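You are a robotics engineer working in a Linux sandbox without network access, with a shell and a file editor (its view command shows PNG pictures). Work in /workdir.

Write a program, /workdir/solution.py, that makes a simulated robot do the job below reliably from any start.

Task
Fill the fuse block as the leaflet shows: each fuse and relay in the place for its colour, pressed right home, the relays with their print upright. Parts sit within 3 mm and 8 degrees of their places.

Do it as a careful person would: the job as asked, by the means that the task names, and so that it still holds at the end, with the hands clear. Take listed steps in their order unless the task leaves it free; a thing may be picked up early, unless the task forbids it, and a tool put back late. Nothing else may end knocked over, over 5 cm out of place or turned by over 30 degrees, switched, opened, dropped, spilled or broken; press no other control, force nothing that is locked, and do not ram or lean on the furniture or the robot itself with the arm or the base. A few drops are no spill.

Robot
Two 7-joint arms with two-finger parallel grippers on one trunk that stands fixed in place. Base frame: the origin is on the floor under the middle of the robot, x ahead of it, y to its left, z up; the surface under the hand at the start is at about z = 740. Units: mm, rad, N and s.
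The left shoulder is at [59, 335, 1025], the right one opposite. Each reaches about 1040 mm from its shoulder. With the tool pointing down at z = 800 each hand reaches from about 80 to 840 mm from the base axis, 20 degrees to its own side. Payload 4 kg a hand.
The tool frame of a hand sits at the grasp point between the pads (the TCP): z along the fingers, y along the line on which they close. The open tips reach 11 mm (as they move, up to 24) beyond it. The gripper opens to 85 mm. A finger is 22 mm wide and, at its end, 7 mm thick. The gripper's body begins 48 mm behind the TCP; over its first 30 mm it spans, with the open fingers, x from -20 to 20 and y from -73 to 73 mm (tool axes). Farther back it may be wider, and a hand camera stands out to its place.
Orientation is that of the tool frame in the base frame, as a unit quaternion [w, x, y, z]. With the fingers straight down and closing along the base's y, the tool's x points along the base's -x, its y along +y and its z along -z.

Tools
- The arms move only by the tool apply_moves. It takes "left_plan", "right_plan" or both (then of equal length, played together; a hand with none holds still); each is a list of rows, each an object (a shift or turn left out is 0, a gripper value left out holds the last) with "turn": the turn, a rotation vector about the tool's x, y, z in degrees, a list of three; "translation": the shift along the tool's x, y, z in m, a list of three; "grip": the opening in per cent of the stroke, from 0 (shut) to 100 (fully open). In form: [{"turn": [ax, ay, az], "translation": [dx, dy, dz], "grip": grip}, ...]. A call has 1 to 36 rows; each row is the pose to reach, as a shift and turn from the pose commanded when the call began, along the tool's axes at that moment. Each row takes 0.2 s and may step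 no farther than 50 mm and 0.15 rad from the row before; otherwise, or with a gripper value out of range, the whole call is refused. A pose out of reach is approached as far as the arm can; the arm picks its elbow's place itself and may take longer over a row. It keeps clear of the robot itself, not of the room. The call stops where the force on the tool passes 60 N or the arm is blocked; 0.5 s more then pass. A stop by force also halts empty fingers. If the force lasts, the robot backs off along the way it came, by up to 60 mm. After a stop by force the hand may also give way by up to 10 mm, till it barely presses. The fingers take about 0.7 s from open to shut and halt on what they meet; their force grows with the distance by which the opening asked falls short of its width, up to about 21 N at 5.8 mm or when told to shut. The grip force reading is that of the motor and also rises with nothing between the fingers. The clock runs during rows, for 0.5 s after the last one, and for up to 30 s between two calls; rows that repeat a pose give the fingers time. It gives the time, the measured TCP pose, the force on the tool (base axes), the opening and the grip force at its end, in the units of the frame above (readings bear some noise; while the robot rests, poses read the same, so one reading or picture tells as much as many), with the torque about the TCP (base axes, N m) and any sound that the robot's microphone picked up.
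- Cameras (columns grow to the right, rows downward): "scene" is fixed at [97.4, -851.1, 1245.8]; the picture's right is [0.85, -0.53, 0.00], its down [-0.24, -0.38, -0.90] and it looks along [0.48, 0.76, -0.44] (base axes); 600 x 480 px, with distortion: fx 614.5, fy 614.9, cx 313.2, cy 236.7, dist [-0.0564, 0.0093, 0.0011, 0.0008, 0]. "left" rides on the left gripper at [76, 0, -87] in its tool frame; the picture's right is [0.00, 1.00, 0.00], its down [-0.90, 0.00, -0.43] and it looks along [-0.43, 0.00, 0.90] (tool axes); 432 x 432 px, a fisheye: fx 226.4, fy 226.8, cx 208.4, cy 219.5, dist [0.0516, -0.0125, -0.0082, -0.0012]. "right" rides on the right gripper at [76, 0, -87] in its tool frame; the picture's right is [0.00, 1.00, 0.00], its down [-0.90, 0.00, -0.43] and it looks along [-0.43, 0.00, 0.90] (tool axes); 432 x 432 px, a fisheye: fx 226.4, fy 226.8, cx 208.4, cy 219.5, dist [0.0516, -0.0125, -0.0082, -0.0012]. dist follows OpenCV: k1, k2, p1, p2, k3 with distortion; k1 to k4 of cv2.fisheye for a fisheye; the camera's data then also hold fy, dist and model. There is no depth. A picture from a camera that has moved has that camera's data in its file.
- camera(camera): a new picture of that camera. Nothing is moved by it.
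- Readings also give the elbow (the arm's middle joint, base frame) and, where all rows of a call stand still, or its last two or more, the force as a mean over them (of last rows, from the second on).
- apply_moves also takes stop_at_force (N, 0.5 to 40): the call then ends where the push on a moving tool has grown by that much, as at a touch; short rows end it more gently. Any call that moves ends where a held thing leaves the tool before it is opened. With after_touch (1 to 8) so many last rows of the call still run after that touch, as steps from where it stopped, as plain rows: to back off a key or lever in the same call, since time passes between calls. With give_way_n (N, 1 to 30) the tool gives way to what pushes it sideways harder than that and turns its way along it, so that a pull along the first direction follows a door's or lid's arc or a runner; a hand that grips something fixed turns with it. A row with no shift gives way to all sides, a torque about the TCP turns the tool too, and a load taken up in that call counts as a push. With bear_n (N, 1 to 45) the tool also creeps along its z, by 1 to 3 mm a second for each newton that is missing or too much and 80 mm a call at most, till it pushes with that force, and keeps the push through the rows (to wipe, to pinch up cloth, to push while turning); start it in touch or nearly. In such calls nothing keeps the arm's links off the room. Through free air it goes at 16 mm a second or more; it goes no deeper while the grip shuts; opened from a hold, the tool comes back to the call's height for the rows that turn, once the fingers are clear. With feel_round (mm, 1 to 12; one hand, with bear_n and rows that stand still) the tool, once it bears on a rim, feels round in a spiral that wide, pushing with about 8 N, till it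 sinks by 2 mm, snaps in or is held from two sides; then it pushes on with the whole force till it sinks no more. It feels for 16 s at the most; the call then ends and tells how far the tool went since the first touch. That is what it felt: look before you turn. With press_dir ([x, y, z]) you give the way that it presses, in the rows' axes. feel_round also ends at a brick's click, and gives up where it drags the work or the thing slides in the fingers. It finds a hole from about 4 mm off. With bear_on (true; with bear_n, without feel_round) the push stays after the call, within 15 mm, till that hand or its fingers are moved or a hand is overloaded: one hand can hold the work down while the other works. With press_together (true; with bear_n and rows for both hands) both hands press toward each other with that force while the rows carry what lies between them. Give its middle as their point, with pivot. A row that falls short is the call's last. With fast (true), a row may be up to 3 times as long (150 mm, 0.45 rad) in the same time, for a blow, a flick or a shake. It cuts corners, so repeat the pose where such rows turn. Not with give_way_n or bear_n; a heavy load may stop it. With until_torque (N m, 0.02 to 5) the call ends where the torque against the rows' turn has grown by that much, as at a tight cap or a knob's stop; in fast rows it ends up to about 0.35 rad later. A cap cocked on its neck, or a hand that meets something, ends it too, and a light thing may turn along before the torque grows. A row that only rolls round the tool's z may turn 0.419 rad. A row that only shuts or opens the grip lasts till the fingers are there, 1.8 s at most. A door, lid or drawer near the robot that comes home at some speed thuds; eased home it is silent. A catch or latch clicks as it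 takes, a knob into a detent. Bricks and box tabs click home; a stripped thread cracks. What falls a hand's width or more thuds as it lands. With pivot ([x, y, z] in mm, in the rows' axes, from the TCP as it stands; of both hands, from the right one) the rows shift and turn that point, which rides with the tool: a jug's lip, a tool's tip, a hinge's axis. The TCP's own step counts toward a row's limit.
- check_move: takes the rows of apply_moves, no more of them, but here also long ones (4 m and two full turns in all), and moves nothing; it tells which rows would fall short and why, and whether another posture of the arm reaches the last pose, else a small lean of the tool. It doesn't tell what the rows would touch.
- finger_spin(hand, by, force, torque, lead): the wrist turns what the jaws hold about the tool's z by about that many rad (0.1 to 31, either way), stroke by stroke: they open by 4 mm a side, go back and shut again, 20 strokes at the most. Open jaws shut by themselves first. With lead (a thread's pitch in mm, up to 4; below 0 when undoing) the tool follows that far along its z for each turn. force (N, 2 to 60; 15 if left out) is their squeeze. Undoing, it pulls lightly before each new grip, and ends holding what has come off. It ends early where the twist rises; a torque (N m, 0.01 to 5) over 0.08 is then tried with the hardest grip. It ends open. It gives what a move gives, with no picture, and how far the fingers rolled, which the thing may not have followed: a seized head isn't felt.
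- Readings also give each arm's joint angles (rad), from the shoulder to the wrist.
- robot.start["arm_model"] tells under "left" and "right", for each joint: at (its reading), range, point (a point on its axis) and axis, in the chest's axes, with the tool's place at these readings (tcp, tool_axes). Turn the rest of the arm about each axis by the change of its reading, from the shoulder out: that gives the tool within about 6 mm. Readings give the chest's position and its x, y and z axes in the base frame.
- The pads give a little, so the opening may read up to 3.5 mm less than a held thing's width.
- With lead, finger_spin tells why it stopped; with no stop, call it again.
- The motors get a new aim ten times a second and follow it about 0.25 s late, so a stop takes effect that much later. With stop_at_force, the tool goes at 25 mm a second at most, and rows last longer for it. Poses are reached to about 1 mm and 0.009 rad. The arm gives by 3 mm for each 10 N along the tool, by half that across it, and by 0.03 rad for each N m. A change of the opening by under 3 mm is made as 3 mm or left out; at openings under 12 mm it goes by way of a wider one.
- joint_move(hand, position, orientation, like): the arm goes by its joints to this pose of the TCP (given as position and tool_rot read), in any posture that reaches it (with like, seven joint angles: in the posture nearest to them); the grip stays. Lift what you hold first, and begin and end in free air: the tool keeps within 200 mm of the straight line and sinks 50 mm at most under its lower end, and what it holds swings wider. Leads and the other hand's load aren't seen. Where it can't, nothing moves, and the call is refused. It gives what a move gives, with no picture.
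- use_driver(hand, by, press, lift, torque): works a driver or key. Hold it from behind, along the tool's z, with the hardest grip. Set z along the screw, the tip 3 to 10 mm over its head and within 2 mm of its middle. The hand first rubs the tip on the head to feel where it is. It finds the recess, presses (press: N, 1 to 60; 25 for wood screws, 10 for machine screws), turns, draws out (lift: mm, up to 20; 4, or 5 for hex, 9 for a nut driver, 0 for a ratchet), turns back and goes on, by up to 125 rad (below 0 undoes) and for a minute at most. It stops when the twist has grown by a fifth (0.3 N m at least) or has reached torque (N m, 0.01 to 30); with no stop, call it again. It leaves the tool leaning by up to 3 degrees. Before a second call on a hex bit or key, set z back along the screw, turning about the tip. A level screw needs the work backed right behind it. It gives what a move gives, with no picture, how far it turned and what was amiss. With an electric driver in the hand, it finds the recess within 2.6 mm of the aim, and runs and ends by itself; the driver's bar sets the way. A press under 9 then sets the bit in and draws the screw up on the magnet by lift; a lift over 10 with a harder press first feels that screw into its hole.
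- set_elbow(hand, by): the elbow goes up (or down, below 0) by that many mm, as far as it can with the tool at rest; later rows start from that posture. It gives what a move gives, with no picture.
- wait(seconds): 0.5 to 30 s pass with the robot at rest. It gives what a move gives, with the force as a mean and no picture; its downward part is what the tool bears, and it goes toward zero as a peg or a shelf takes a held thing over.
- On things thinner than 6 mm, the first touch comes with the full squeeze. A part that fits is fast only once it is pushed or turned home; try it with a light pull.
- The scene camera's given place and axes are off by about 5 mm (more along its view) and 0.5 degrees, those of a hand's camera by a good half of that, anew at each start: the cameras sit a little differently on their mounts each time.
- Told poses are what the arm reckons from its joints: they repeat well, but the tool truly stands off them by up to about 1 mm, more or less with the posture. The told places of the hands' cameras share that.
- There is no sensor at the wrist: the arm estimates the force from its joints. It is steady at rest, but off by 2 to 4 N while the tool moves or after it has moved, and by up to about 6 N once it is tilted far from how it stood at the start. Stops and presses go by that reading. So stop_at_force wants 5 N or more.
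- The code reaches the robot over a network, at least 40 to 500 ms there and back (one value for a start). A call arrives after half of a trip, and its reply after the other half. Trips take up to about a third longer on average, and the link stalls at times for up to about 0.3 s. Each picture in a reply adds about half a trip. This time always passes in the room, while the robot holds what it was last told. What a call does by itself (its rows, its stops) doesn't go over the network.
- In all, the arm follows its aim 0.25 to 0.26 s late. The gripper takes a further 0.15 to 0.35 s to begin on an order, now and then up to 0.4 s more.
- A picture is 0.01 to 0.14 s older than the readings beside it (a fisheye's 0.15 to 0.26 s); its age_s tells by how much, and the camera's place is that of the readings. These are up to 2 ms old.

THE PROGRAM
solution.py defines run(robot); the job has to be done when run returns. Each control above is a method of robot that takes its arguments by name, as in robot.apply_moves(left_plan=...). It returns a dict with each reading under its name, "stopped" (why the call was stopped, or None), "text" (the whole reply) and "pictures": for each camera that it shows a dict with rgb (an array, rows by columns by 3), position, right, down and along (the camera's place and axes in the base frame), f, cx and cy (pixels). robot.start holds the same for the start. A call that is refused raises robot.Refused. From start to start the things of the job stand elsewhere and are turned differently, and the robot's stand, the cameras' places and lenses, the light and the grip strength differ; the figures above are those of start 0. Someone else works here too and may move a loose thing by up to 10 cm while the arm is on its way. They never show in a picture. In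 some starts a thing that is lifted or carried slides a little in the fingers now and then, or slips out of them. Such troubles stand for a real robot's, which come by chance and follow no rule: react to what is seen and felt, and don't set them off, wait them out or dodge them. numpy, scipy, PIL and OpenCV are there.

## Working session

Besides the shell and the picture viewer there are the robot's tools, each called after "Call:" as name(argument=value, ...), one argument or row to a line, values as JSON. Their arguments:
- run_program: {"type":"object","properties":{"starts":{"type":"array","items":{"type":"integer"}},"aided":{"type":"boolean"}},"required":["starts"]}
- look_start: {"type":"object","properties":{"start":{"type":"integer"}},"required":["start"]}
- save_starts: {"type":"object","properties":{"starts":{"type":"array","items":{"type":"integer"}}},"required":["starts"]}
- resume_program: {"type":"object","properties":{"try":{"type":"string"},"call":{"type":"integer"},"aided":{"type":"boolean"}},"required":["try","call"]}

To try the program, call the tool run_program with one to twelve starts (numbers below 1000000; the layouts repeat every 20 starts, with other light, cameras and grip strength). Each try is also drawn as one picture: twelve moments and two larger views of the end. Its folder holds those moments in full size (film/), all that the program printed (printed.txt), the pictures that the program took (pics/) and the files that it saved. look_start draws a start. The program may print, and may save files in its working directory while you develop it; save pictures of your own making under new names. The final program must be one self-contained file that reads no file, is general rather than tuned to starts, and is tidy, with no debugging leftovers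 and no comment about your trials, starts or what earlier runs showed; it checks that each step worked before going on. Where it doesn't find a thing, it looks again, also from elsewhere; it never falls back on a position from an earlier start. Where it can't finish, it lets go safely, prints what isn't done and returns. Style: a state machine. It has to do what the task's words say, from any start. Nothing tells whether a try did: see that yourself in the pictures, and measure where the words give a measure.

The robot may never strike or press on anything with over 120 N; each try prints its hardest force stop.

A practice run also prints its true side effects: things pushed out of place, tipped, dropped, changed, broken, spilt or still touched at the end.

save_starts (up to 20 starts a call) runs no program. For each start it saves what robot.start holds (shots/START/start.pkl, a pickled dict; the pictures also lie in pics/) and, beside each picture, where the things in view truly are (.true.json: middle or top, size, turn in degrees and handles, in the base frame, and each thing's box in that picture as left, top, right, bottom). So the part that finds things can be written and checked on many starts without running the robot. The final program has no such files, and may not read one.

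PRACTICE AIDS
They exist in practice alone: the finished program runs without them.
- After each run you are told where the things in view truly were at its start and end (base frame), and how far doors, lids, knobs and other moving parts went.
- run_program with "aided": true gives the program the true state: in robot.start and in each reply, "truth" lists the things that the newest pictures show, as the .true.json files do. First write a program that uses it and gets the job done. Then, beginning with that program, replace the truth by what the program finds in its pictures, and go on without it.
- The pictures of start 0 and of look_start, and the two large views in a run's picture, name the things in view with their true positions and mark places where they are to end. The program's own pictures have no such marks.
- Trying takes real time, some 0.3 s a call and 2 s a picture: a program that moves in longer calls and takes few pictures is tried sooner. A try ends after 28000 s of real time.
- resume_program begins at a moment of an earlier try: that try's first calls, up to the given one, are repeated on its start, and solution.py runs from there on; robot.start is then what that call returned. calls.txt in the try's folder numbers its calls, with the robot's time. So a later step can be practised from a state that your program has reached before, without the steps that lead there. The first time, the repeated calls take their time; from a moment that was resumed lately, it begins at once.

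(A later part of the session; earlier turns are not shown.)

```bash
cd /workdir && ls && wc -l src/*.py *.py && cat build.sh && cat src/p1_base.py
```

```text
__pycache__
ba0.py
build.sh
calib.pkl
dev.py
e1.py
e2.py
e3.py
e4.py
e5.py
geo.py
lib0.py
mont.py
pics
rec.py
runs
shots
solution.py
src
start0
t1.py
t10.py
t11.py
t12.py
t13.py
t14.py
t15.py
t2.py
t3.py
t4.py
t5.py
t6.py
t7.py
t8.py
t9.py
truth.py
v
x1.py
   400 src/p1_base.py
   133 src/p2_block.py
   377 src/p3_vision.py
    72 src/p4_leaflet.py
   147 src/p5_plan.py
   439 src/p6_job.py
    59 ba0.py
    94 dev.py
    30 e1.py
    27 e2.py
    19 e3.py
    40 e4.py
    28 e5.py
    32 geo.py
    65 lib0.py
    15 mont.py
    78 rec.py
  1646 solution.py
     7 t1.py
    11 t10.py
    14 t11.py
    20 t12.py
    26 t13.py
     6 t14.py
     7 t15.py
     7 t2.py
    18 t3.py
    13 t4.py
    32 t5.py
    14 t6.py
    43 t7.py
    11 t8.py
    16 t9.py
    13 truth.py
    31 x1.py
  3990 total
#!/bin/bash
# usage: build.sh [sim time limit]   (dev build with recorder);  build.sh final
cd /workdir
if [ "$1" = final ]; then cat src/p*.py > solution.py; else cat src/p*.py rec.py | sed "s/^LIMIT = .*/LIMIT = ${1:-2500}/" > solution.py; fi
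python3 -m py_compile solution.py && wc -l solution.py; python3 -m pyflakes solution.py 2>/dev/null | head
"""Fill a fuse block as its leaflet shows, with two arms and their hand cameras.

Lengths are in mm, forces in N, angles in degrees (joint angles in rad).
"""
import functools
import itertools
import math
from typing import NamedTuple

import cv2
import numpy as np
from scipy import ndimage
from scipy.optimize import least_squares, linear_sum_assignment, minimize
from scipy.spatial.transform import Rotation

HANDS = ("left", "right")
OTHER = {"left": "right", "right": "left"}
UP = np.array([0.0, 0.0, 1.0])
NOMINAL_TABLE = 740.0


class Trouble(Exception):
    """A step did not work out as planned."""


# ------------------------------------------------------------------ geometry

def about(axis, degrees):
    """Rotation matrix about the x, y or z axis."""
    c, s = math.cos(math.radians(degrees)), math.sin(math.radians(degrees))
    i, j = {"x": (1, 2), "y": (2, 0), "z": (0, 1)}[axis]
    rot = np.eye(3)
    rot[i, i], rot[i, j], rot[j, i], rot[j, j] = c, -s, s, c
    return rot


def from_rotvec(vector):
    return cv2.Rodrigues(np.asarray(vector, float))[0]


def to_rotvec(rot):
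    return Rotation.from_matrix(rot).as_rotvec()


def heading(vector):
    return math.degrees(math.atan2(vector[1], vector[0]))


def wrap(degrees, period=360.0):
    return (degrees + period / 2) % period - period / 2


def level(degrees):
    """Level unit vector with this heading."""
    return about("z", degrees)[:, 0]


def downward(camera_heading):
    """Tool orientation with the fingers down and the camera standing out toward this heading."""
    return about("z", camera_heading) @ np.diag([1.0, -1.0, -1.0])


class Pose:
    """A place and an orientation; pose * other chains them, pose(points) carries points along."""

    def __init__(self, pos=(0, 0, 0), rot=None):
        self.pos = np.array(pos, float)
        self.rot = np.eye(3) if rot is None else np.array(rot, float)

    def __call__(self, points):
        return np.asarray(points, float) @ self.rot.T + self.pos

    def __mul__(self, other):
        return Pose(self(other.pos), self.rot @ other.rot)

    def inverse(self):
        return Pose(-self.rot.T @ self.pos, self.rot.T)

    def local(self, points):
        return (np.asarray(points, float) - self.pos) @ self.rot

    def shifted(self, shift):
        return Pose(self.pos + shift, self.rot)

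    def at_height(self, z):
        return Pose([self.pos[0], self.pos[1], z], self.rot)

    def nudged(self, step):
        """Moved along and turned about its own axes by six numbers (mm, degrees)."""
        return self * Pose(step[:3], from_rotvec(np.radians(step[3:])))


def turn_between(pose, other):
    return math.degrees(np.linalg.norm(to_rotvec(pose.rot.T @ other.rot)))


def corners(box):
    """The eight corners of a box given as ((x0, x1), (y0, y1), (z0, z1))."""
    return np.array(list(itertools.product(*box)), float)


# ------------------------------------------------------------------ gripper

STROKE = 85.0


def tip_reach(opening):
    """How far the fingertips reach beyond the TCP at this opening."""
    return math.sqrt(57.2 ** 2 - (opening / 2 - 5.3) ** 2) - 33.3


def finger_boxes(opening):
    """Pads, their backs and the links of both fingers, in the tool frame."""
    half, tip = opening / 2, tip_reach(opening)
    one = [((-11, 11), (half, half + 7.5), (tip - 38, tip)),
           ((-8, 8), (half, half + 14), (tip - 38, tip - 5)),
           ((-19, 19), (half - 1, half + 18), (tip - 50, tip - 38)),
           ((-14, 14), (half, half + 34), (tip - 56, tip - 38))]
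    return one + [(x, (-y[1], -y[0]), z) for x, y, z in one]


# ------------------------------------------------------------------ pictures

class View:
    """A hand camera's picture, with the tool's pose and the camera's place on the tool."""

    def __init__(self, picture, arm):
        self.rgb = np.ascontiguousarray(picture["rgb"])
        self.focal = np.array([picture["f"], picture.get("fy", picture["f"])], float)
        self.centre = np.array([picture["cx"], picture["cy"]], float)
        self.dist = np.array(picture["dist"], float)
        axes = np.array([picture["right"], picture["down"], picture["along"]], float).T
        self.told = Pose(picture["position"], Rotation.from_matrix(axes).as_matrix())
        self.hand, self.tool, self.opening = arm.hand, arm.pose, arm.opening
        self.correct(arm.mount_error)

    def correct(self, mount_error):
        """Take the camera's mounting error into account and mark what the gripper hides."""
        self.camera = self.told.nudged(mount_error)
        v, u = np.indices(self.rgb.shape[:2])
        self.clear = (np.hypot(u - self.centre[0], v - self.centre[1]) < 1.11 * self.focal[0]).astype(np.uint8)
        half, tip = self.opening / 2, tip_reach(self.opening)
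        body = [((-20, 20), (-40, 40), (-75, -47))]
        for side in (-1, 1):
            body += [((-20, 20), sorted((side * near, side * far)), (-75, tip - depth))
                     for near, far, depth in ((half - 3, half + 40, 50), (min(half, 25) - 3, 75, 62))]
        self.cover(self.tool, finger_boxes(self.opening) + body)

    def cover(self, pose, boxes):
        """Mark what these boxes hide."""
        hidden = np.zeros_like(self.clear)
        for box in boxes:
            points = corners(box)
            points = np.vstack([(a + b) / 2 for a in points for b in points])
            cv2.fillConvexPoly(hidden, cv2.convexHull(np.round(self.project(pose(points))).astype(np.int32)), 1)
        self.clear[cv2.dilate(hidden, np.ones((5, 5), np.uint8)) > 0] = 0

    def project(self, points, camera=None):
        """Pixel places of points given in the base frame."""
        local = (camera or self.camera).local(points)
        radius = np.hypot(local[..., 0], local[..., 1]) + 1e-9
        angle = np.minimum(np.arctan2(radius, local[..., 2]), 1.6)
        scale = angle * np.polyval([*self.dist[::-1], 1.0], angle ** 2) / radius
        return local[..., :2] * scale[..., None] * self.focal + self.centre

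    def rays(self, pixels):
        """Unit directions, in the base frame, in which these pixels look."""
        flat = (np.asarray(pixels, float) - self.centre) / self.focal
        bent = np.hypot(flat[..., 0], flat[..., 1]) + 1e-9
        angle = bent.copy()
        for _ in range(6):
            angle = bent / np.polyval([*self.dist[::-1], 1.0], angle ** 2)
        local = np.concatenate([flat * (np.sin(angle) / bent)[..., None], np.cos(angle)[..., None]], -1)
        return local @ self.camera.rot.T

    def on_height(self, pixels, z):
        """Where these pixels' rays meet the level plane at height z."""
        rays = self.rays(pixels)
        return self.camera.pos + rays * ((z - self.camera.pos[2]) / np.minimum(rays[..., 2:], -1e-3))

    def sample(self, points, image=None):
        """The image's values at a grid of points, and whether the gripper leaves each in sight."""
        places = self.project(points).astype(np.float32)
        image = self.rgb if image is None else image
        values = cv2.remap(image, places, None, cv2.INTER_LINEAR)
        return values, cv2.remap(self.clear, places, None, cv2.INTER_NEAREST) > 0


def plane_grid(pose, x_range, y_range, step):
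    """Points of a pose's xy plane; rows run along its x, columns along its y."""
    x = np.arange(x_range[0], x_range[1] + step / 2, step)
    y = np.arange(y_range[0], y_range[1] + step / 2, step)
    return pose.pos + x[:, None, None] * pose.rot[:, 0] + y[None, :, None] * pose.rot[:, 1]


# ------------------------------------------------------------------ arms

EASY_STRETCH = 700.0
FULL_STRETCH = 724.0
CARRYING_HEIGHT = 120.0
TURNING_HEIGHT = 160.0


class Chain:
    """An arm's kinematics, used to choose postures with the elbow up and in line with the hand."""

    def __init__(self, model, chest):
        self.at = np.array(model["at"])
        self.limit = np.array(model["range"])
        self.points = chest(model["point"])
        self.axes = np.array(model["axis"]) @ chest.rot.T
        self.tool = chest * Pose(model["tcp"], Rotation.from_matrix(np.array(model["tool_axes"]).T).as_matrix())
        self.shoulder = self.points[1]
        self.wrist_length = np.linalg.norm(self.tool.pos - self.points[5])

    def forward(self, angles):
        """The tool's pose at these joint angles, and its Jacobian (mm and rad for each rad)."""
        carry, points, axes = Pose(), [], []
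        for point, axis, turn in zip(self.points, self.axes, angles - self.at):
            points.append(carry(point))
            axes.append(carry.rot @ axis)
            rot = from_rotvec(axis * turn)
            carry = carry * Pose(point - rot @ point, rot)
        tool = carry * self.tool
        return tool, np.vstack([np.cross(axes, tool.pos - np.array(points)).T, np.array(axes).T])

    def stretch(self, pose):
        """Distance from the shoulder to the wrist with the tool at this pose."""
        return np.linalg.norm(pose.pos - pose.rot[:, 2] * self.wrist_length - self.shoulder)

    def within_reach(self, pose, stretch=EASY_STRETCH):
        """This pose, drawn level toward the shoulder as far as is needed to reach it."""
        toward = level(heading(self.shoulder - pose.pos))
        return next((pose.shifted(toward * way) for way in range(0, 400, 5)
                     if self.stretch(pose.shifted(toward * way)) < stretch), pose)

    def posture(self, pose, now):
        """Joint angles that reach the pose, clear of the joints' ends and near to now; None if none do."""
        wrist = pose.pos - pose.rot[:, 2] * self.wrist_length - self.shoulder
        swing = math.atan2(wrist[1], wrist[0]) * np.sign(self.axes[0][2])
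        margin = np.array([0.3, 0.3, 0.3, 0.1, 0.3, 0.2, 0.3])
        low, high = self.limit[:, 0] + margin, self.limit[:, 1] - margin
        weight = np.array([1, 1, 1, 300, 300, 300.0])
        best, best_cost = None, math.inf
        for forearm, roll in itertools.product((0.0, -1.3, 1.3), (-2.0, 0.0, 2.0)):
            angles = np.array([swing, 0.7, 0.0, 1.5, forearm, 1.0, roll])
            for _ in range(25):
                tool, jacobian = self.forward(angles)
                miss = np.r_[pose.pos - tool.pos, to_rotvec(pose.rot @ tool.rot.T)] * weight
                excess = np.clip(angles, low, high) - angles
                rows = np.vstack([jacobian * weight[:, None], np.diag(60.0 * (excess != 0)),
                                  5 * np.eye(7)[2], 2 * np.eye(7)])
                step = np.linalg.lstsq(rows, np.r_[miss, 60 * excess, -5 * angles[2], np.zeros(7)], rcond=None)[0]
                angles = angles + step / max(1.0, np.abs(step).max() / 0.6)
                if np.abs(step).max() < 0.003:
                    break
            if np.linalg.norm(miss) < 4 and np.abs(excess).max() < 0.1 and angles[5] > 0:
                cost = 4 * abs(angles[2]) + abs(angles[4]) + 0.15 * np.abs(angles - now).sum()
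                if cost < best_cost:
                    best, best_cost = angles, cost
            if best_cost < 1.2:
                break
        return best


class Arm:
    """One arm with its gripper and camera. It keeps track of the commanded pose, which rows start from."""

    def __init__(self, robot, hand, readings):
        self.robot, self.hand, self.readings = robot, hand, readings
        chest = Pose(readings["chest position"], np.array(readings["chest axes"]).T)
        self.chain = Chain(readings["arm_model"][hand], chest)
        self.mount_error = np.zeros(6)
        self.table, self.front = NOMINAL_TABLE, math.inf
        self.aim = self.pose

    @property
    def pose(self):
        w, x, y, z = self.readings[self.hand + "_tool_rot"]
        return Pose(self.readings[self.hand + "_position"], Rotation.from_quat([x, y, z, w]).as_matrix())

    @property
    def opening(self):
        return self.readings[self.hand + "_opening"]

    @property
    def angles(self):
        return np.array(self.readings[self.hand + "_joint angles"])

    def _play(self, poses, opening=None, **options):
        """Send these poses as one call's rows and return the reply."""
        rows = []
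        for pose in poses:
            step = self.aim.inverse() * pose
            rows.append({"translation": (step.pos / 1000).tolist(), "turn": np.degrees(to_rotvec(step.rot)).tolist()})
            if opening is not None:
                rows[-1]["grip"] = float(np.clip(100 * opening / STROKE, 0, 100))
        try:
            reply = self.robot.apply_moves(**{self.hand + "_plan": rows}, **options)
        except self.robot.Refused as refusal:
            raise Trouble(f"a move of the {self.hand} arm was refused: {refusal}") from refusal
        self.readings.update(reply)
        if not reply["stopped"]:
            self.aim = poses[-1]
        elif "measured" in reply["stopped"] or turn_between(self.pose, poses[-1]) > 2:
            self.aim = self.pose
        else:
            self.aim = Pose(self.pose.pos, poses[-1].rot)
        return reply

    @staticmethod
    def _line(start, goal, step):
        turn = to_rotvec(start.rot.T @ goal.rot)
        count = math.ceil(max(np.linalg.norm(goal.pos - start.pos) / step, np.linalg.norm(turn) / 0.12) - 0.01)
        return [Pose(start.pos + (goal.pos - start.pos) * k / count, start.rot @ from_rotvec(turn * k / count))
                for k in range(1, count + 1)]

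    def move(self, *goals, opening=None, step=40.0):
        """Go through free air, straight from goal to goal, and come to rest."""
        for _ in range(2):
            poses = [pose for start, goal in zip((self.aim, *goals), goals) for pose in self._line(start, goal, step)]
            poses.append(goals[-1])
            for first in range(0, len(poses), 36):
                reply = self._play(poses[first:first + 36], opening)
                if reply["stopped"]:
                    raise Trouble(f"the {self.hand} arm was stopped: {reply['stopped']}")
            miss = np.linalg.norm(self.pose.pos - goals[-1].pos)
            if miss > 2:
                self.aim = self.pose
            if miss < 4:
                return
            goals = goals[-1:]
        raise Trouble(f"the {self.hand} arm fell short of its goal")

    def rise(self, by):
        self.move(self.aim.shifted(UP * by), step=25)

    def touch(self, goal, force=8.0):
        """Go straight toward the goal till the force has grown by so much; tell whether it did."""
        poses = self._line(self.aim, goal, 4.0)
        return any(self._play(poses[first:first + 36], stop_at_force=force)["stopped"]
                   for first in range(0, len(poses), 36))

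    def bear(self, force, toward=None, **options):
        """Push along the fingers with this force, standing still or sliding toward a pose; return the reply."""
        poses = self._line(self.aim, toward, 8.0) if toward else []
        return self._play(poses + 3 * [toward or self.aim], bear_n=force, **options)

    def grip(self, opening):
        """Drive the fingers to this opening and return the one that they reach."""
        self._play([self.aim], opening)
        return self.opening

    def posture(self, goal):
        like = self.chain.posture(goal, self.angles)
        if like is None:
            raise Trouble(f"the {self.hand} arm has no posture for {np.round(goal.pos)}")
        return like

    def go(self, goal, opening=None):
        """Go to a pose by way of the free air over the things on the table and in front of the leaflet.

        A shift is made in straight lines; a turn or a change of posture is made by the joints.
        """
        turning = (turn_between(self.aim, goal) > 20
                   or np.abs(self.posture(goal) - self.angles)[[2, 4, 6]].max() > 1.3)
        height = self.table + (TURNING_HEIGHT if turning else CARRYING_HEIGHT)

        def way_out(pose):
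            raised = pose.at_height(max(pose.pos[2], height))
            drawn_back = raised.shifted([min(0, self.front - pose.pos[0]), 0, 0])
            return [self.chain.within_reach(raised, FULL_STRETCH), self.chain.within_reach(drawn_back, FULL_STRETCH)]

        leaving, coming = way_out(self.aim), way_out(goal)[::-1]
        if turning:
            if np.linalg.norm(leaving[-1].pos - self.aim.pos) > 8:
                self.move(*leaving)
            self.travel(coming[0])
            leaving = []
        elif np.linalg.norm(goal.pos - self.aim.pos) < 20:
            leaving = coming = []
        if np.linalg.norm(self.aim.pos - goal.pos) > 0.5 or (opening is not None and abs(opening - self.opening) > 3):
            self.move(*leaving, *coming, goal, opening=opening)

    def travel(self, goal):
        """Go by the joints to a pose in free air, into the posture that keeps the elbow in line."""
        like = self.posture(goal)
        x, y, z, w = Rotation.from_matrix(goal.rot).as_quat()
        try:
            reply = self.robot.joint_move(hand=self.hand, position=goal.pos.tolist(),
                                          orientation=[float(w), float(x), float(y), float(z)], like=like.tolist())
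        except self.robot.Refused as refusal:
            raise Trouble(f"the {self.hand} arm can't travel to {np.round(goal.pos)}: {refusal}") from refusal
        self.readings.update(reply)
        self.aim = self.pose if reply["stopped"] else goal
        if reply["stopped"]:
            raise Trouble(f"the {self.hand} arm was stopped: {reply['stopped']}")

    def look(self):
        return View(self.robot.camera(camera=self.hand)["pictures"][self.hand], self)
```

```bash
cd /workdir && cat src/p6_job.py
```

```text
# ------------------------------------------------------------------ the job

SIDE = {"left": 1, "right": -1}
# Places in the block's frame.
MEETING = np.array([-140.0, 0.0, 76.0])
WORK_AREA = ((-236, 230), (-490, 610))
SEAT_HEIGHT = {"fuse": 10.2, "relay": 12.6}
PIN_LENGTH = 12.5
PUSH = 25.0
MOST_TROUBLES = 25


class Job:
    """The state machine. Each state is a method that does one step, checks it and returns the next state."""

    def __init__(self, robot):
        self.readings = dict(robot.start)
        self.arms = {hand: Arm(robot, hand, self.readings) for hand in HANDS}
        self.block = self.sheet = self.block_views = None
        self.blocks, self.tints = {}, {}
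        self.todo, self.filled = [], {}
        self.parts, self.stands = [], []
        self.socket = self.part = self.grasp = None
        self.holder = self.held = None
        self.troubles = self.setbacks = self.searches = 0
        self.last_place = None

    def run(self):
        state = self.find_block
        while state:
            try:
                state = state()
            except Trouble as trouble:
                print(f"{state.__name__}: {trouble}")
                self.troubles += 1
                if state == self.finish:
                    break
                state = self.recover if self.troubles < MOST_TROUBLES else self.finish

    # ---- what is known

    @property
    def table(self):
        return self.block.pos[2] - BLOCK_HEIGHT

    def over_block(self, x, y, z, camera_heading=0):
        return self.block * Pose([x, y, z], downward(camera_heading))

    def seat(self, socket, hand=None):
        """Pose of a part that is home in this socket, as that hand reckons it."""
        kind, middle = SOCKETS[socket]
        return self.blocks.get(hand, self.block) * Pose(middle + UP * SEAT_HEIGHT[kind], PINS_DOWN)

    def inserting(self, socket):
        """The hands that reach this socket with ease, or else the nearer one."""
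        tool = Pose(self.seat(socket).pos + UP * 45, downward(0))
        stretch = {hand: arm.chain.stretch(tool) for hand, arm in self.arms.items()}
        return [hand for hand in HANDS if stretch[hand] <= max(EASY_STRETCH + 8, min(stretch.values()))]

    def fixed_solids(self):
        seated = [Part(colour, self.seat(socket)) for socket, colour in self.filled.items()]
        return ([(self.block, box) for box in BLOCK_BOXES] + [(self.sheet, SHEET_BOX)]
                + [(pose, model.body) for model, pose in self.stands] + solids_of(seated))

    def loose_solids(self):
        return solids_of(part for part in self.parts if part is not self.part)

    def best_grasp(self):
        """The cheapest way to get on with the part in work; None if there is none."""
        fixed, loose = self.fixed_solids(), self.loose_solids()
        grasps = plan_grasps(self.part, self.arms, self.inserting(self.socket), fixed + loose, self.table)
        return min(grasps, key=lambda grasp: grasp.cost, default=None) or plan_drag(
            self.part, self.arms, fixed, loose, lambda place: self.block.local(place)[0] > WORK_AREA[0][0] + 35)

    # ---- common moves

    def park(self, hand):
        arm = self.arms[hand]
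        spot = self.over_block(-130, 390 * SIDE[hand], 125)
        if self.block.local(arm.aim.pos)[1] * SIDE[hand] < 300 or arm.aim.pos[2] < self.table + CARRYING_HEIGHT - 5:
            arm.go(Pose(spot.pos, arm.aim.rot) if arm.aim.rot[2, 2] < -0.9 else spot)

    def working(self, hand):
        """This hand's arm, once the other one is out of its way."""
        self.park(OTHER[hand])
        return self.arms[hand]

    def view_from(self, arm, pose, opening=STROKE):
        arm.go(arm.chain.within_reach(pose, FULL_STRETCH), opening)
        return arm.look()

    def sight(self, view):
        return Sight(view, self.tints[view.hand])

    def look_over(self, hand, x_range, y_range):
        """Sights that cover a part of the table, given in the block's frame."""
        arm, sights = self.working(hand), []
        x_range = np.clip(np.add(x_range, (35, -150)), -200, 60)
        xs, ys = (np.linspace(low, high, math.ceil(abs(high - low) / 140) + 1)
                  for low, high in (x_range, np.add(y_range, (60, -60))[::SIDE[hand]]))
        for index, y in enumerate(ys):
            for x in xs[::(-1) ** index]:
                sights.append(self.sight(self.view_from(arm, self.over_block(x, y, 100 - 15 * (self.searches % 2)))))
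        return sights

    def take_stock(self, sights, x_range, y_range, with_stands):
        """Replace what is known of a part of the table by what these sights show."""
        area = plane_grid(self.block * Pose([0, 0, -BLOCK_HEIGHT]), x_range, y_range, 2.0)
        if with_stands:
            self.stands = find_stands(sights, area)
        wanted = box_distance(self.sheet.local(area), SHEET_BOX) > 0
        for socket in self.filled:
            wanted &= box_distance(self.seat(socket).local(area) * (1, 1, 0), PARTS[SOCKETS[socket][0]].body) > 4
        colours = [colour for _, colour in self.todo]
        found = find_parts(sights, area, wanted, {colour: colours.count(colour) for colour in colours}, self.table)
        found = [part for part in found if all(np.linalg.norm(part.pose.pos - self.seat(n).pos) > 8 for n in self.filled)]
        self.parts = found + [
            part for part in self.parts
            if box_distance(self.block.local(part.pose.pos), (x_range, y_range, (-99, 99))) > -10
            and all(np.linalg.norm(part.pose.pos - other.pose.pos) > 9 for other in found)]

    def take(self, arm, pose):
        """Shut the fingers on the part, which is at this pose, and check that they hold it."""
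        held = arm.pose.inverse() * pose
        across = int(np.argmax(np.abs(held.rot[1])))
        width = self.part.size[across]
        if not -3.5 < arm.grip(0) - width < 3.5:
            raise Trouble(f"the fingers shut to {arm.opening} mm on a {self.part.colour} {self.part.kind}")
        square = Rotation.align_vectors([0, np.sign(held.rot[1, across]), 0], held.rot[:, across])[0].as_matrix()
        return Pose(held.pos * (1, 0, 1), square @ held.rot)

    def check_held(self, *others):
        """Find anew how the part sits in the fingers, by the holder's own camera and any other views."""
        arm = self.holder
        if arm.opening < 4:
            raise Trouble(f"the {self.part.colour} {self.part.kind} has slipped out of the fingers")
        for view in others:
            nearer = np.sign(arm.pose.local(view.camera.pos)[1])
            view.cover(arm.pose, [box for box in finger_boxes(arm.opening) if nearer * sum(box[1]) > 0])
        self.held = fit_held(self.part, arm.pose, self.held, [self.sight(view) for view in (arm.look(), *others)])

    def let_go(self):
        arm, self.holder = self.holder, None
        arm.grip(arm.opening + 9)

    # ---- states

    def find_block(self):
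        arm = self.arms["right"]
        self.block = find_block([View(self.readings["pictures"][hand], self.arms[hand]) for hand in HANDS], NOMINAL_TABLE)
        for x, y in ((430, -100), (430, 60), (430, -300), (320, -100)):
            if self.block:
                break
            self.block = find_block([self.view_from(arm, Pose([x, y, NOMINAL_TABLE + 220], downward(0)))], NOMINAL_TABLE)
        if not self.block:
            raise Trouble("the block wasn't found")
        for each in self.arms.values():
            each.front = self.block.pos[0] + 60
        views = [self.view_from(arm, self.over_block(-60, -30, 140))]
        rough = find_block(views, NOMINAL_TABLE)
        block = rough and fit_block(views, rough, range(len(SOCKETS)), reach=6)
        if not block:
            raise Trouble("the block's sockets weren't found")
        self.block = block
        arm.go(self.over_block(0, -83, 50), opening=0)
        if not arm.touch(self.over_block(0, -83, 5), 6):
            raise Trouble("the block's top wasn't felt")
        self.block = block.at_height(arm.pose.pos[2] - tip_reach(0))
        for each in self.arms.values():
            each.table = self.table
        arm.rise(40)
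        return self.calibrate

    def calibrate(self):
        """Measure a hand camera's mounting, and the block's place as that arm reckons it."""
        hand = "left" if self.sheet else "right"
        arm, side = self.working(hand), SIDE[hand]
        poses = [(-60, 60 * side, 70, 0), (-60, -10 * side, 130, 0),
                 (0, 100 * side, 140, -90 * side), (0, 130 * side, 80, -90 * side), (-10, 30 * side, 75, -90 * side)]
        views = [self.view_from(arm, self.over_block(*pose)) for pose in poses]
        block = self.block
        for reach in (12, 3):
            fitted = fit_block(views, block, range(len(SOCKETS)), arm.mount_error, reach)
            if not fitted:
                raise Trouble(f"the {hand} camera shows too few sockets")
            block, arm.mount_error = fitted
            for view in views:
                view.correct(arm.mount_error)
        self.block = self.blocks[hand] = block
        self.tints[hand] = table_tint(views, block)
        self.block_views = views
        return self.survey if self.sheet else self.read_leaflet

    def read_leaflet(self):
        arm, views = self.arms["right"], list(self.block_views)
        sheet = find_leaflet(views, self.block)
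        middle = self.block.local(sheet.pos)[1] if sheet else 0.0
        for x, ys in ((90, (60, -70, -200)), (70, (-260, -130, 0, 130))):
            tilted = about("y", -35) @ downward(90)
            views += [self.view_from(arm, self.block * Pose([x, middle + y, 150], tilted)) for y in ys]
            sheet = find_leaflet(views[2:], self.block)
            self.todo = sheet and read_leaflet(views[5:], sheet)
            if self.todo:
                self.sheet = sheet
                print("to fill:", ", ".join(f"{colour} {socket}" for socket, colour in self.todo))
                return self.calibrate
        raise Trouble("the leaflet couldn't be read")

    def survey(self):
        """Look over the whole table for the stands and the loose parts."""
        x_range, (low, high) = WORK_AREA
        sights = self.look_over("left", x_range, (30, high - 60)) + self.look_over("right", x_range, (low, 20))
        self.take_stock(sights, *WORK_AREA, with_stands=True)
        return self.choose

    def search(self):
        """Look around the place where the part in work was last seen or held."""
        middle = self.block.local(self.last_place)
        ranges = [np.clip(middle[axis] + np.array([-140, 140]), *WORK_AREA[axis]) for axis in (0, 1)]
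        hand = min(HANDS, key=lambda hand: self.arms[hand].chain.stretch(Pose(self.last_place, downward(0))))
        self.take_stock(self.look_over(hand, *ranges), *ranges, with_stands=False)
        return self.choose

    def choose(self):
        """Take the leaflet's next step: its socket that is harder to reach, and the handiest part for that."""
        if not self.todo:
            return self.check_all
        colour = self.todo[0][1]
        self.socket = min((n for n, wanted in self.todo if wanted == colour), key=lambda n: len(self.inserting(n)))
        options = []
        for self.part in [part for part in self.parts if part.colour == colour]:
            grasp = self.best_grasp()
            if grasp:
                options.append((grasp, self.part))
        if options:
            self.grasp, self.part = min(options, key=lambda option: option[0].cost)
            return self.approach
        print(f"no {colour} {kind_of(colour)} is known that can be taken")
        self.searches += 1
        return self.survey if self.searches <= 3 else self.finish

    def approach(self):
        """Look at the part from close by, to see that it is still there and exactly how it lies."""
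        grasp = self.grasp
        arm = self.working(grasp.hand)
        self.last_place = self.part.pose.pos
        above = grasp.tool.shifted(UP * 50)
        solids = self.fixed_solids() + self.loose_solids()
        aside = [above.shifted(UP * 8 + 55 * level(heading(above.rot[:, 0]) + turn)) for turn in (180, 135, -135, 90, -90)]
        first = next((pose for pose in aside if clearance(pose(hand_points(grasp.opening)), solids) > 6
                      and arm.chain.stretch(pose) < FULL_STRETCH), above.shifted(UP * 40))
        sights = [self.sight(self.view_from(arm, first, grasp.opening))]
        arm.move(above)
        sights.append(self.sight(arm.look()))
        part = confirm_part(self.part, sights, self.table)
        if not part:
            raise Trouble(f"the {self.part.colour} {self.part.kind} isn't where it was")
        self.parts[self.parts.index(self.part)] = self.part = part
        self.grasp = self.best_grasp()
        if not self.grasp:
            raise Trouble(f"there is no room to take the {part.colour} {part.kind}")
        if self.grasp.hand != grasp.hand or np.linalg.norm(self.grasp.tool.pos - grasp.tool.pos) > 25:
            return self.approach
        return self.drag if self.grasp.use == "drag" else self.pick

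    def pick(self):
        grasp, arm = self.grasp, self.arms[self.grasp.hand]
        start = grasp.tool.shifted(-45 * grasp.tool.rot[:, 2])
        arm.move(start, opening=grasp.opening) if turn_between(arm.aim, start) < 20 else arm.go(start, grasp.opening)
        if arm.touch(grasp.tool) and np.linalg.norm(arm.pose.pos - grasp.tool.pos) > 2.5:
            raise Trouble("the fingers met something on their way down")
        self.held, self.holder = self.take(arm, self.part.pose), arm
        self.parts.remove(self.part)
        arm.move(start, step=20)
        if grasp.use == "insert":
            return self.show if self.part.kind == "relay" else self.insert
        return self.hand_over if grasp.use == "pass" else self.lay_down

    def drag(self):
        """Slide the part out of a tight place under the shut fingers."""
        drag, arm = self.grasp, self.arms[self.grasp.hand]
        start = drag.tool.shifted(UP * 35)
        arm.move(start, opening=0) if turn_between(arm.aim, start) < 20 else arm.go(start, 0)
        arm.touch(drag.tool.shifted(-UP * 6), 6)
        if arm.pose.pos[2] > drag.tool.pos[2] + 4:
            raise Trouble("the fingers met something on their way down")
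        arm.bear(7, arm.aim.shifted(drag.toward.pos - drag.tool.pos))
        arm.rise(55)
        self.part.pose = self.part.pose.shifted(drag.toward.pos - drag.tool.pos)
        return self.choose

    def lay_down(self):
        """Lay the part on a free place in front of the block, where both hands reach it."""
        arm = self.working(self.holder.hand)
        solids = self.fixed_solids() + self.loose_solids()
        axial = abs(self.held.rot[2, 2]) > 0.8
        flat = (self.part.kind == "relay" and self.held.rot[2, 2] > -0.8) or abs(self.held.rot[2, 1]) > 0.8
        rot = downward(180 * (self.held.rot[0, 2] < -0.8))
        if not flat:
            rot = rot @ (about("x", 30) if self.part.kind == "fuse" else about("y", -55))
        shape = (Pose(rot=rot) * self.held)(np.vstack([corners(box) for box in self.part.model.boxes]))
        lowest = min(shape[:, 2].min(), (hand_points(round(arm.opening) + 9) @ rot.T)[:, 2].min())
        spots = plane_grid(self.block, (-170, -100), (-160, 160), 10.0).reshape(-1, 3) * (1, 1, 0) + UP * self.table
        rooms = clearance(spots[:, None] + UP * 4, solids)
        stretch = np.array([max(each.chain.stretch(Pose(spot + UP * 60, downward(0))) for each in self.arms.values())
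                            for spot in spots])
        spot = spots[np.argmax(rooms - 0.5 * (stretch - 660).clip(0) - 0.05 * np.linalg.norm(spots - self.block(MEETING), axis=1))]
        tool = Pose(spot - (rot @ self.held.pos) * (1, 1, 0) - UP * lowest, rot)
        arm.go(tool.shifted(UP * 25))
        arm.touch(tool.shifted(UP * 0.5), 6)
        self.part.pose, self.last_place = arm.pose * self.held, spot
        self.let_go()
        arm.rise(50)
        if not flat or axial:
            return self.search
        self.parts.append(self.part)
        return self.choose

    def meeting_poses(self, taker):
        """The tool's orientations at the meeting place: of the hand that holds the head, and of the other."""
        along = -SIDE[taker] * self.block.rot[:, 1]
        ahead = self.block.rot[:, 0]
        return np.array([ahead, np.cross(along, ahead), along]).T, downward(heading(along))

    def hand_over(self):
        """The other hand takes the part by its head."""
        giver, taker = self.holder, self.arms[OTHER[self.holder.hand]]
        level_rot, giver_rot = self.meeting_poses(taker.hand)
        meeting = self.block(MEETING)
        width = self.part.size[1]
        taker.go(Pose(meeting - 190 * level_rot[:, 2], level_rot), opening=width + 14)
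        giver.go(Pose(meeting - giver_rot @ self.held.pos, giver_rot))
        self.last_place = meeting
        taker.move(Pose(meeting - 75 * level_rot[:, 2], level_rot))
        self.check_held(taker.look())
        pose = giver.pose * self.held
        if pose.rot[:, 2] @ level_rot[:, 2] < math.cos(math.radians(18)):
            return self.lay_down
        rot = Rotation.align_vectors(pose.rot[:, 2], level_rot[:, 2])[0].as_matrix() @ level_rot
        tool = Pose(pose.pos + rot[:, 2] * (HEAD_DEPTH - tip_reach(width)), rot)
        for aside in (0, 2.5, -2.5):
            goal = tool.shifted(aside * rot[:, 0])
            taker.move(goal.shifted(-26 * rot[:, 2]))
            if not taker.touch(goal, 7) or np.linalg.norm(taker.pose.pos - goal.pos) < 2:
                break
        else:
            raise Trouble("the hands didn't meet")
        held = self.take(taker, pose)
        self.let_go()
        self.holder, self.held = taker, held
        giver.rise(35)
        return self.inspect

    def show(self):
        """Hold the part out level, under the other hand's camera."""
        holder, viewer = self.holder, self.arms[OTHER[self.holder.hand]]
        level_rot, viewer_rot = self.meeting_poses(holder.hand)
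        self.last_place = self.block(MEETING)
        self.park(viewer.hand)
        holder.go(Pose(self.last_place - level_rot @ self.held.pos, level_rot))
        viewer.go(Pose(self.last_place + UP * 60, viewer_rot), opening=45)
        return self.inspect

    def inspect(self):
        """See how the part sits in the fingers that hold its head, and which way round a relay is."""
        viewer = self.arms[OTHER[self.holder.hand]]
        views = [viewer.look()]
        viewer.move(viewer.aim.shifted(40 * viewer.aim.rot[:, 0] - 25 * UP))
        views.append(viewer.look())
        self.check_held(*views)
        return self.insert

    def insert(self):
        arm, kind = self.working(self.holder.hand), self.part.kind
        seat = self.seat(self.socket, arm.hand)
        if kind == "fuse" and self.held.rot[0, 0] < 0:
            self.held = self.held * Pose(rot=about("z", 180))
        self.last_place = seat.pos
        arm.go((seat * self.held.inverse()).shifted(UP * (PIN_LENGTH + 30)))
        self.check_held()
        home = seat * self.held.inverse()
        arm.move(home.shifted(UP * (PIN_LENGTH + 3)), step=15)
        reply = arm.bear(PUSH, feel_round=4)
        if arm.pose.pos[2] > home.pos[2] + 7:
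            arm.rise(45)
            raise Trouble(f"the {self.part.colour} {kind} didn't go into its socket")
        snapped = "snap" in reply.get("heard", "")
        self.let_go()
        arm.rise(55)
        self.todo.remove((self.socket, self.part.colour))
        self.filled[self.socket] = self.part.colour
        self.setbacks = 0
        arm.look()
        return self.choose if snapped else self.press

    def press(self):
        """Press the part right home with the shut fingers."""
        arm = self.working(self.inserting(self.socket)[0])
        kind = SOCKETS[self.socket][0]
        top = self.seat(self.socket, arm.hand).pos + UP * PARTS[kind].body[2, 1]
        tool = Pose(top + UP * tip_reach(0), self.block.rot @ downward(0))
        arm.go(tool.shifted(UP * 25), opening=0)
        arm.touch(tool.shifted(-UP * 3), 6)
        arm.bear(PUSH + 7)
        proud = arm.pose.pos[2] - tool.pos[2]
        arm.rise(60)
        print("pressed", round(proud, 1))
        return self.choose

    def check_all(self):
        return self.finish

    def recover(self):
        """Free the hands, then look again."""
        if not self.sheet or len(self.blocks) < 2:
            return self.finish
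        self.setbacks += 1
        if self.holder and self.holder.opening < 4:
            self.last_place, self.holder = self.holder.pose.pos * (1, 1, 0) + UP * self.table, None
        for arm in self.arms.values():
            if arm is not self.holder and arm.pose.pos[2] < self.table + CARRYING_HEIGHT + 5:
                if 4 < arm.opening and arm.readings[arm.hand + "_finger_force"] > 10:
                    arm.grip(arm.opening + 9)
                arm.aim = arm.pose
                arm.move(arm.aim.shifted(-55 * arm.aim.rot[:, 2]), step=20)
        if self.holder:
            return self.lay_down
        return self.survey if self.setbacks % 3 == 0 or self.last_place is None else self.search

    def finish(self):
        for hand in HANDS:
            self.park(hand)
        print("not done:", self.todo)


def run(robot):
    Job(robot).run()
```

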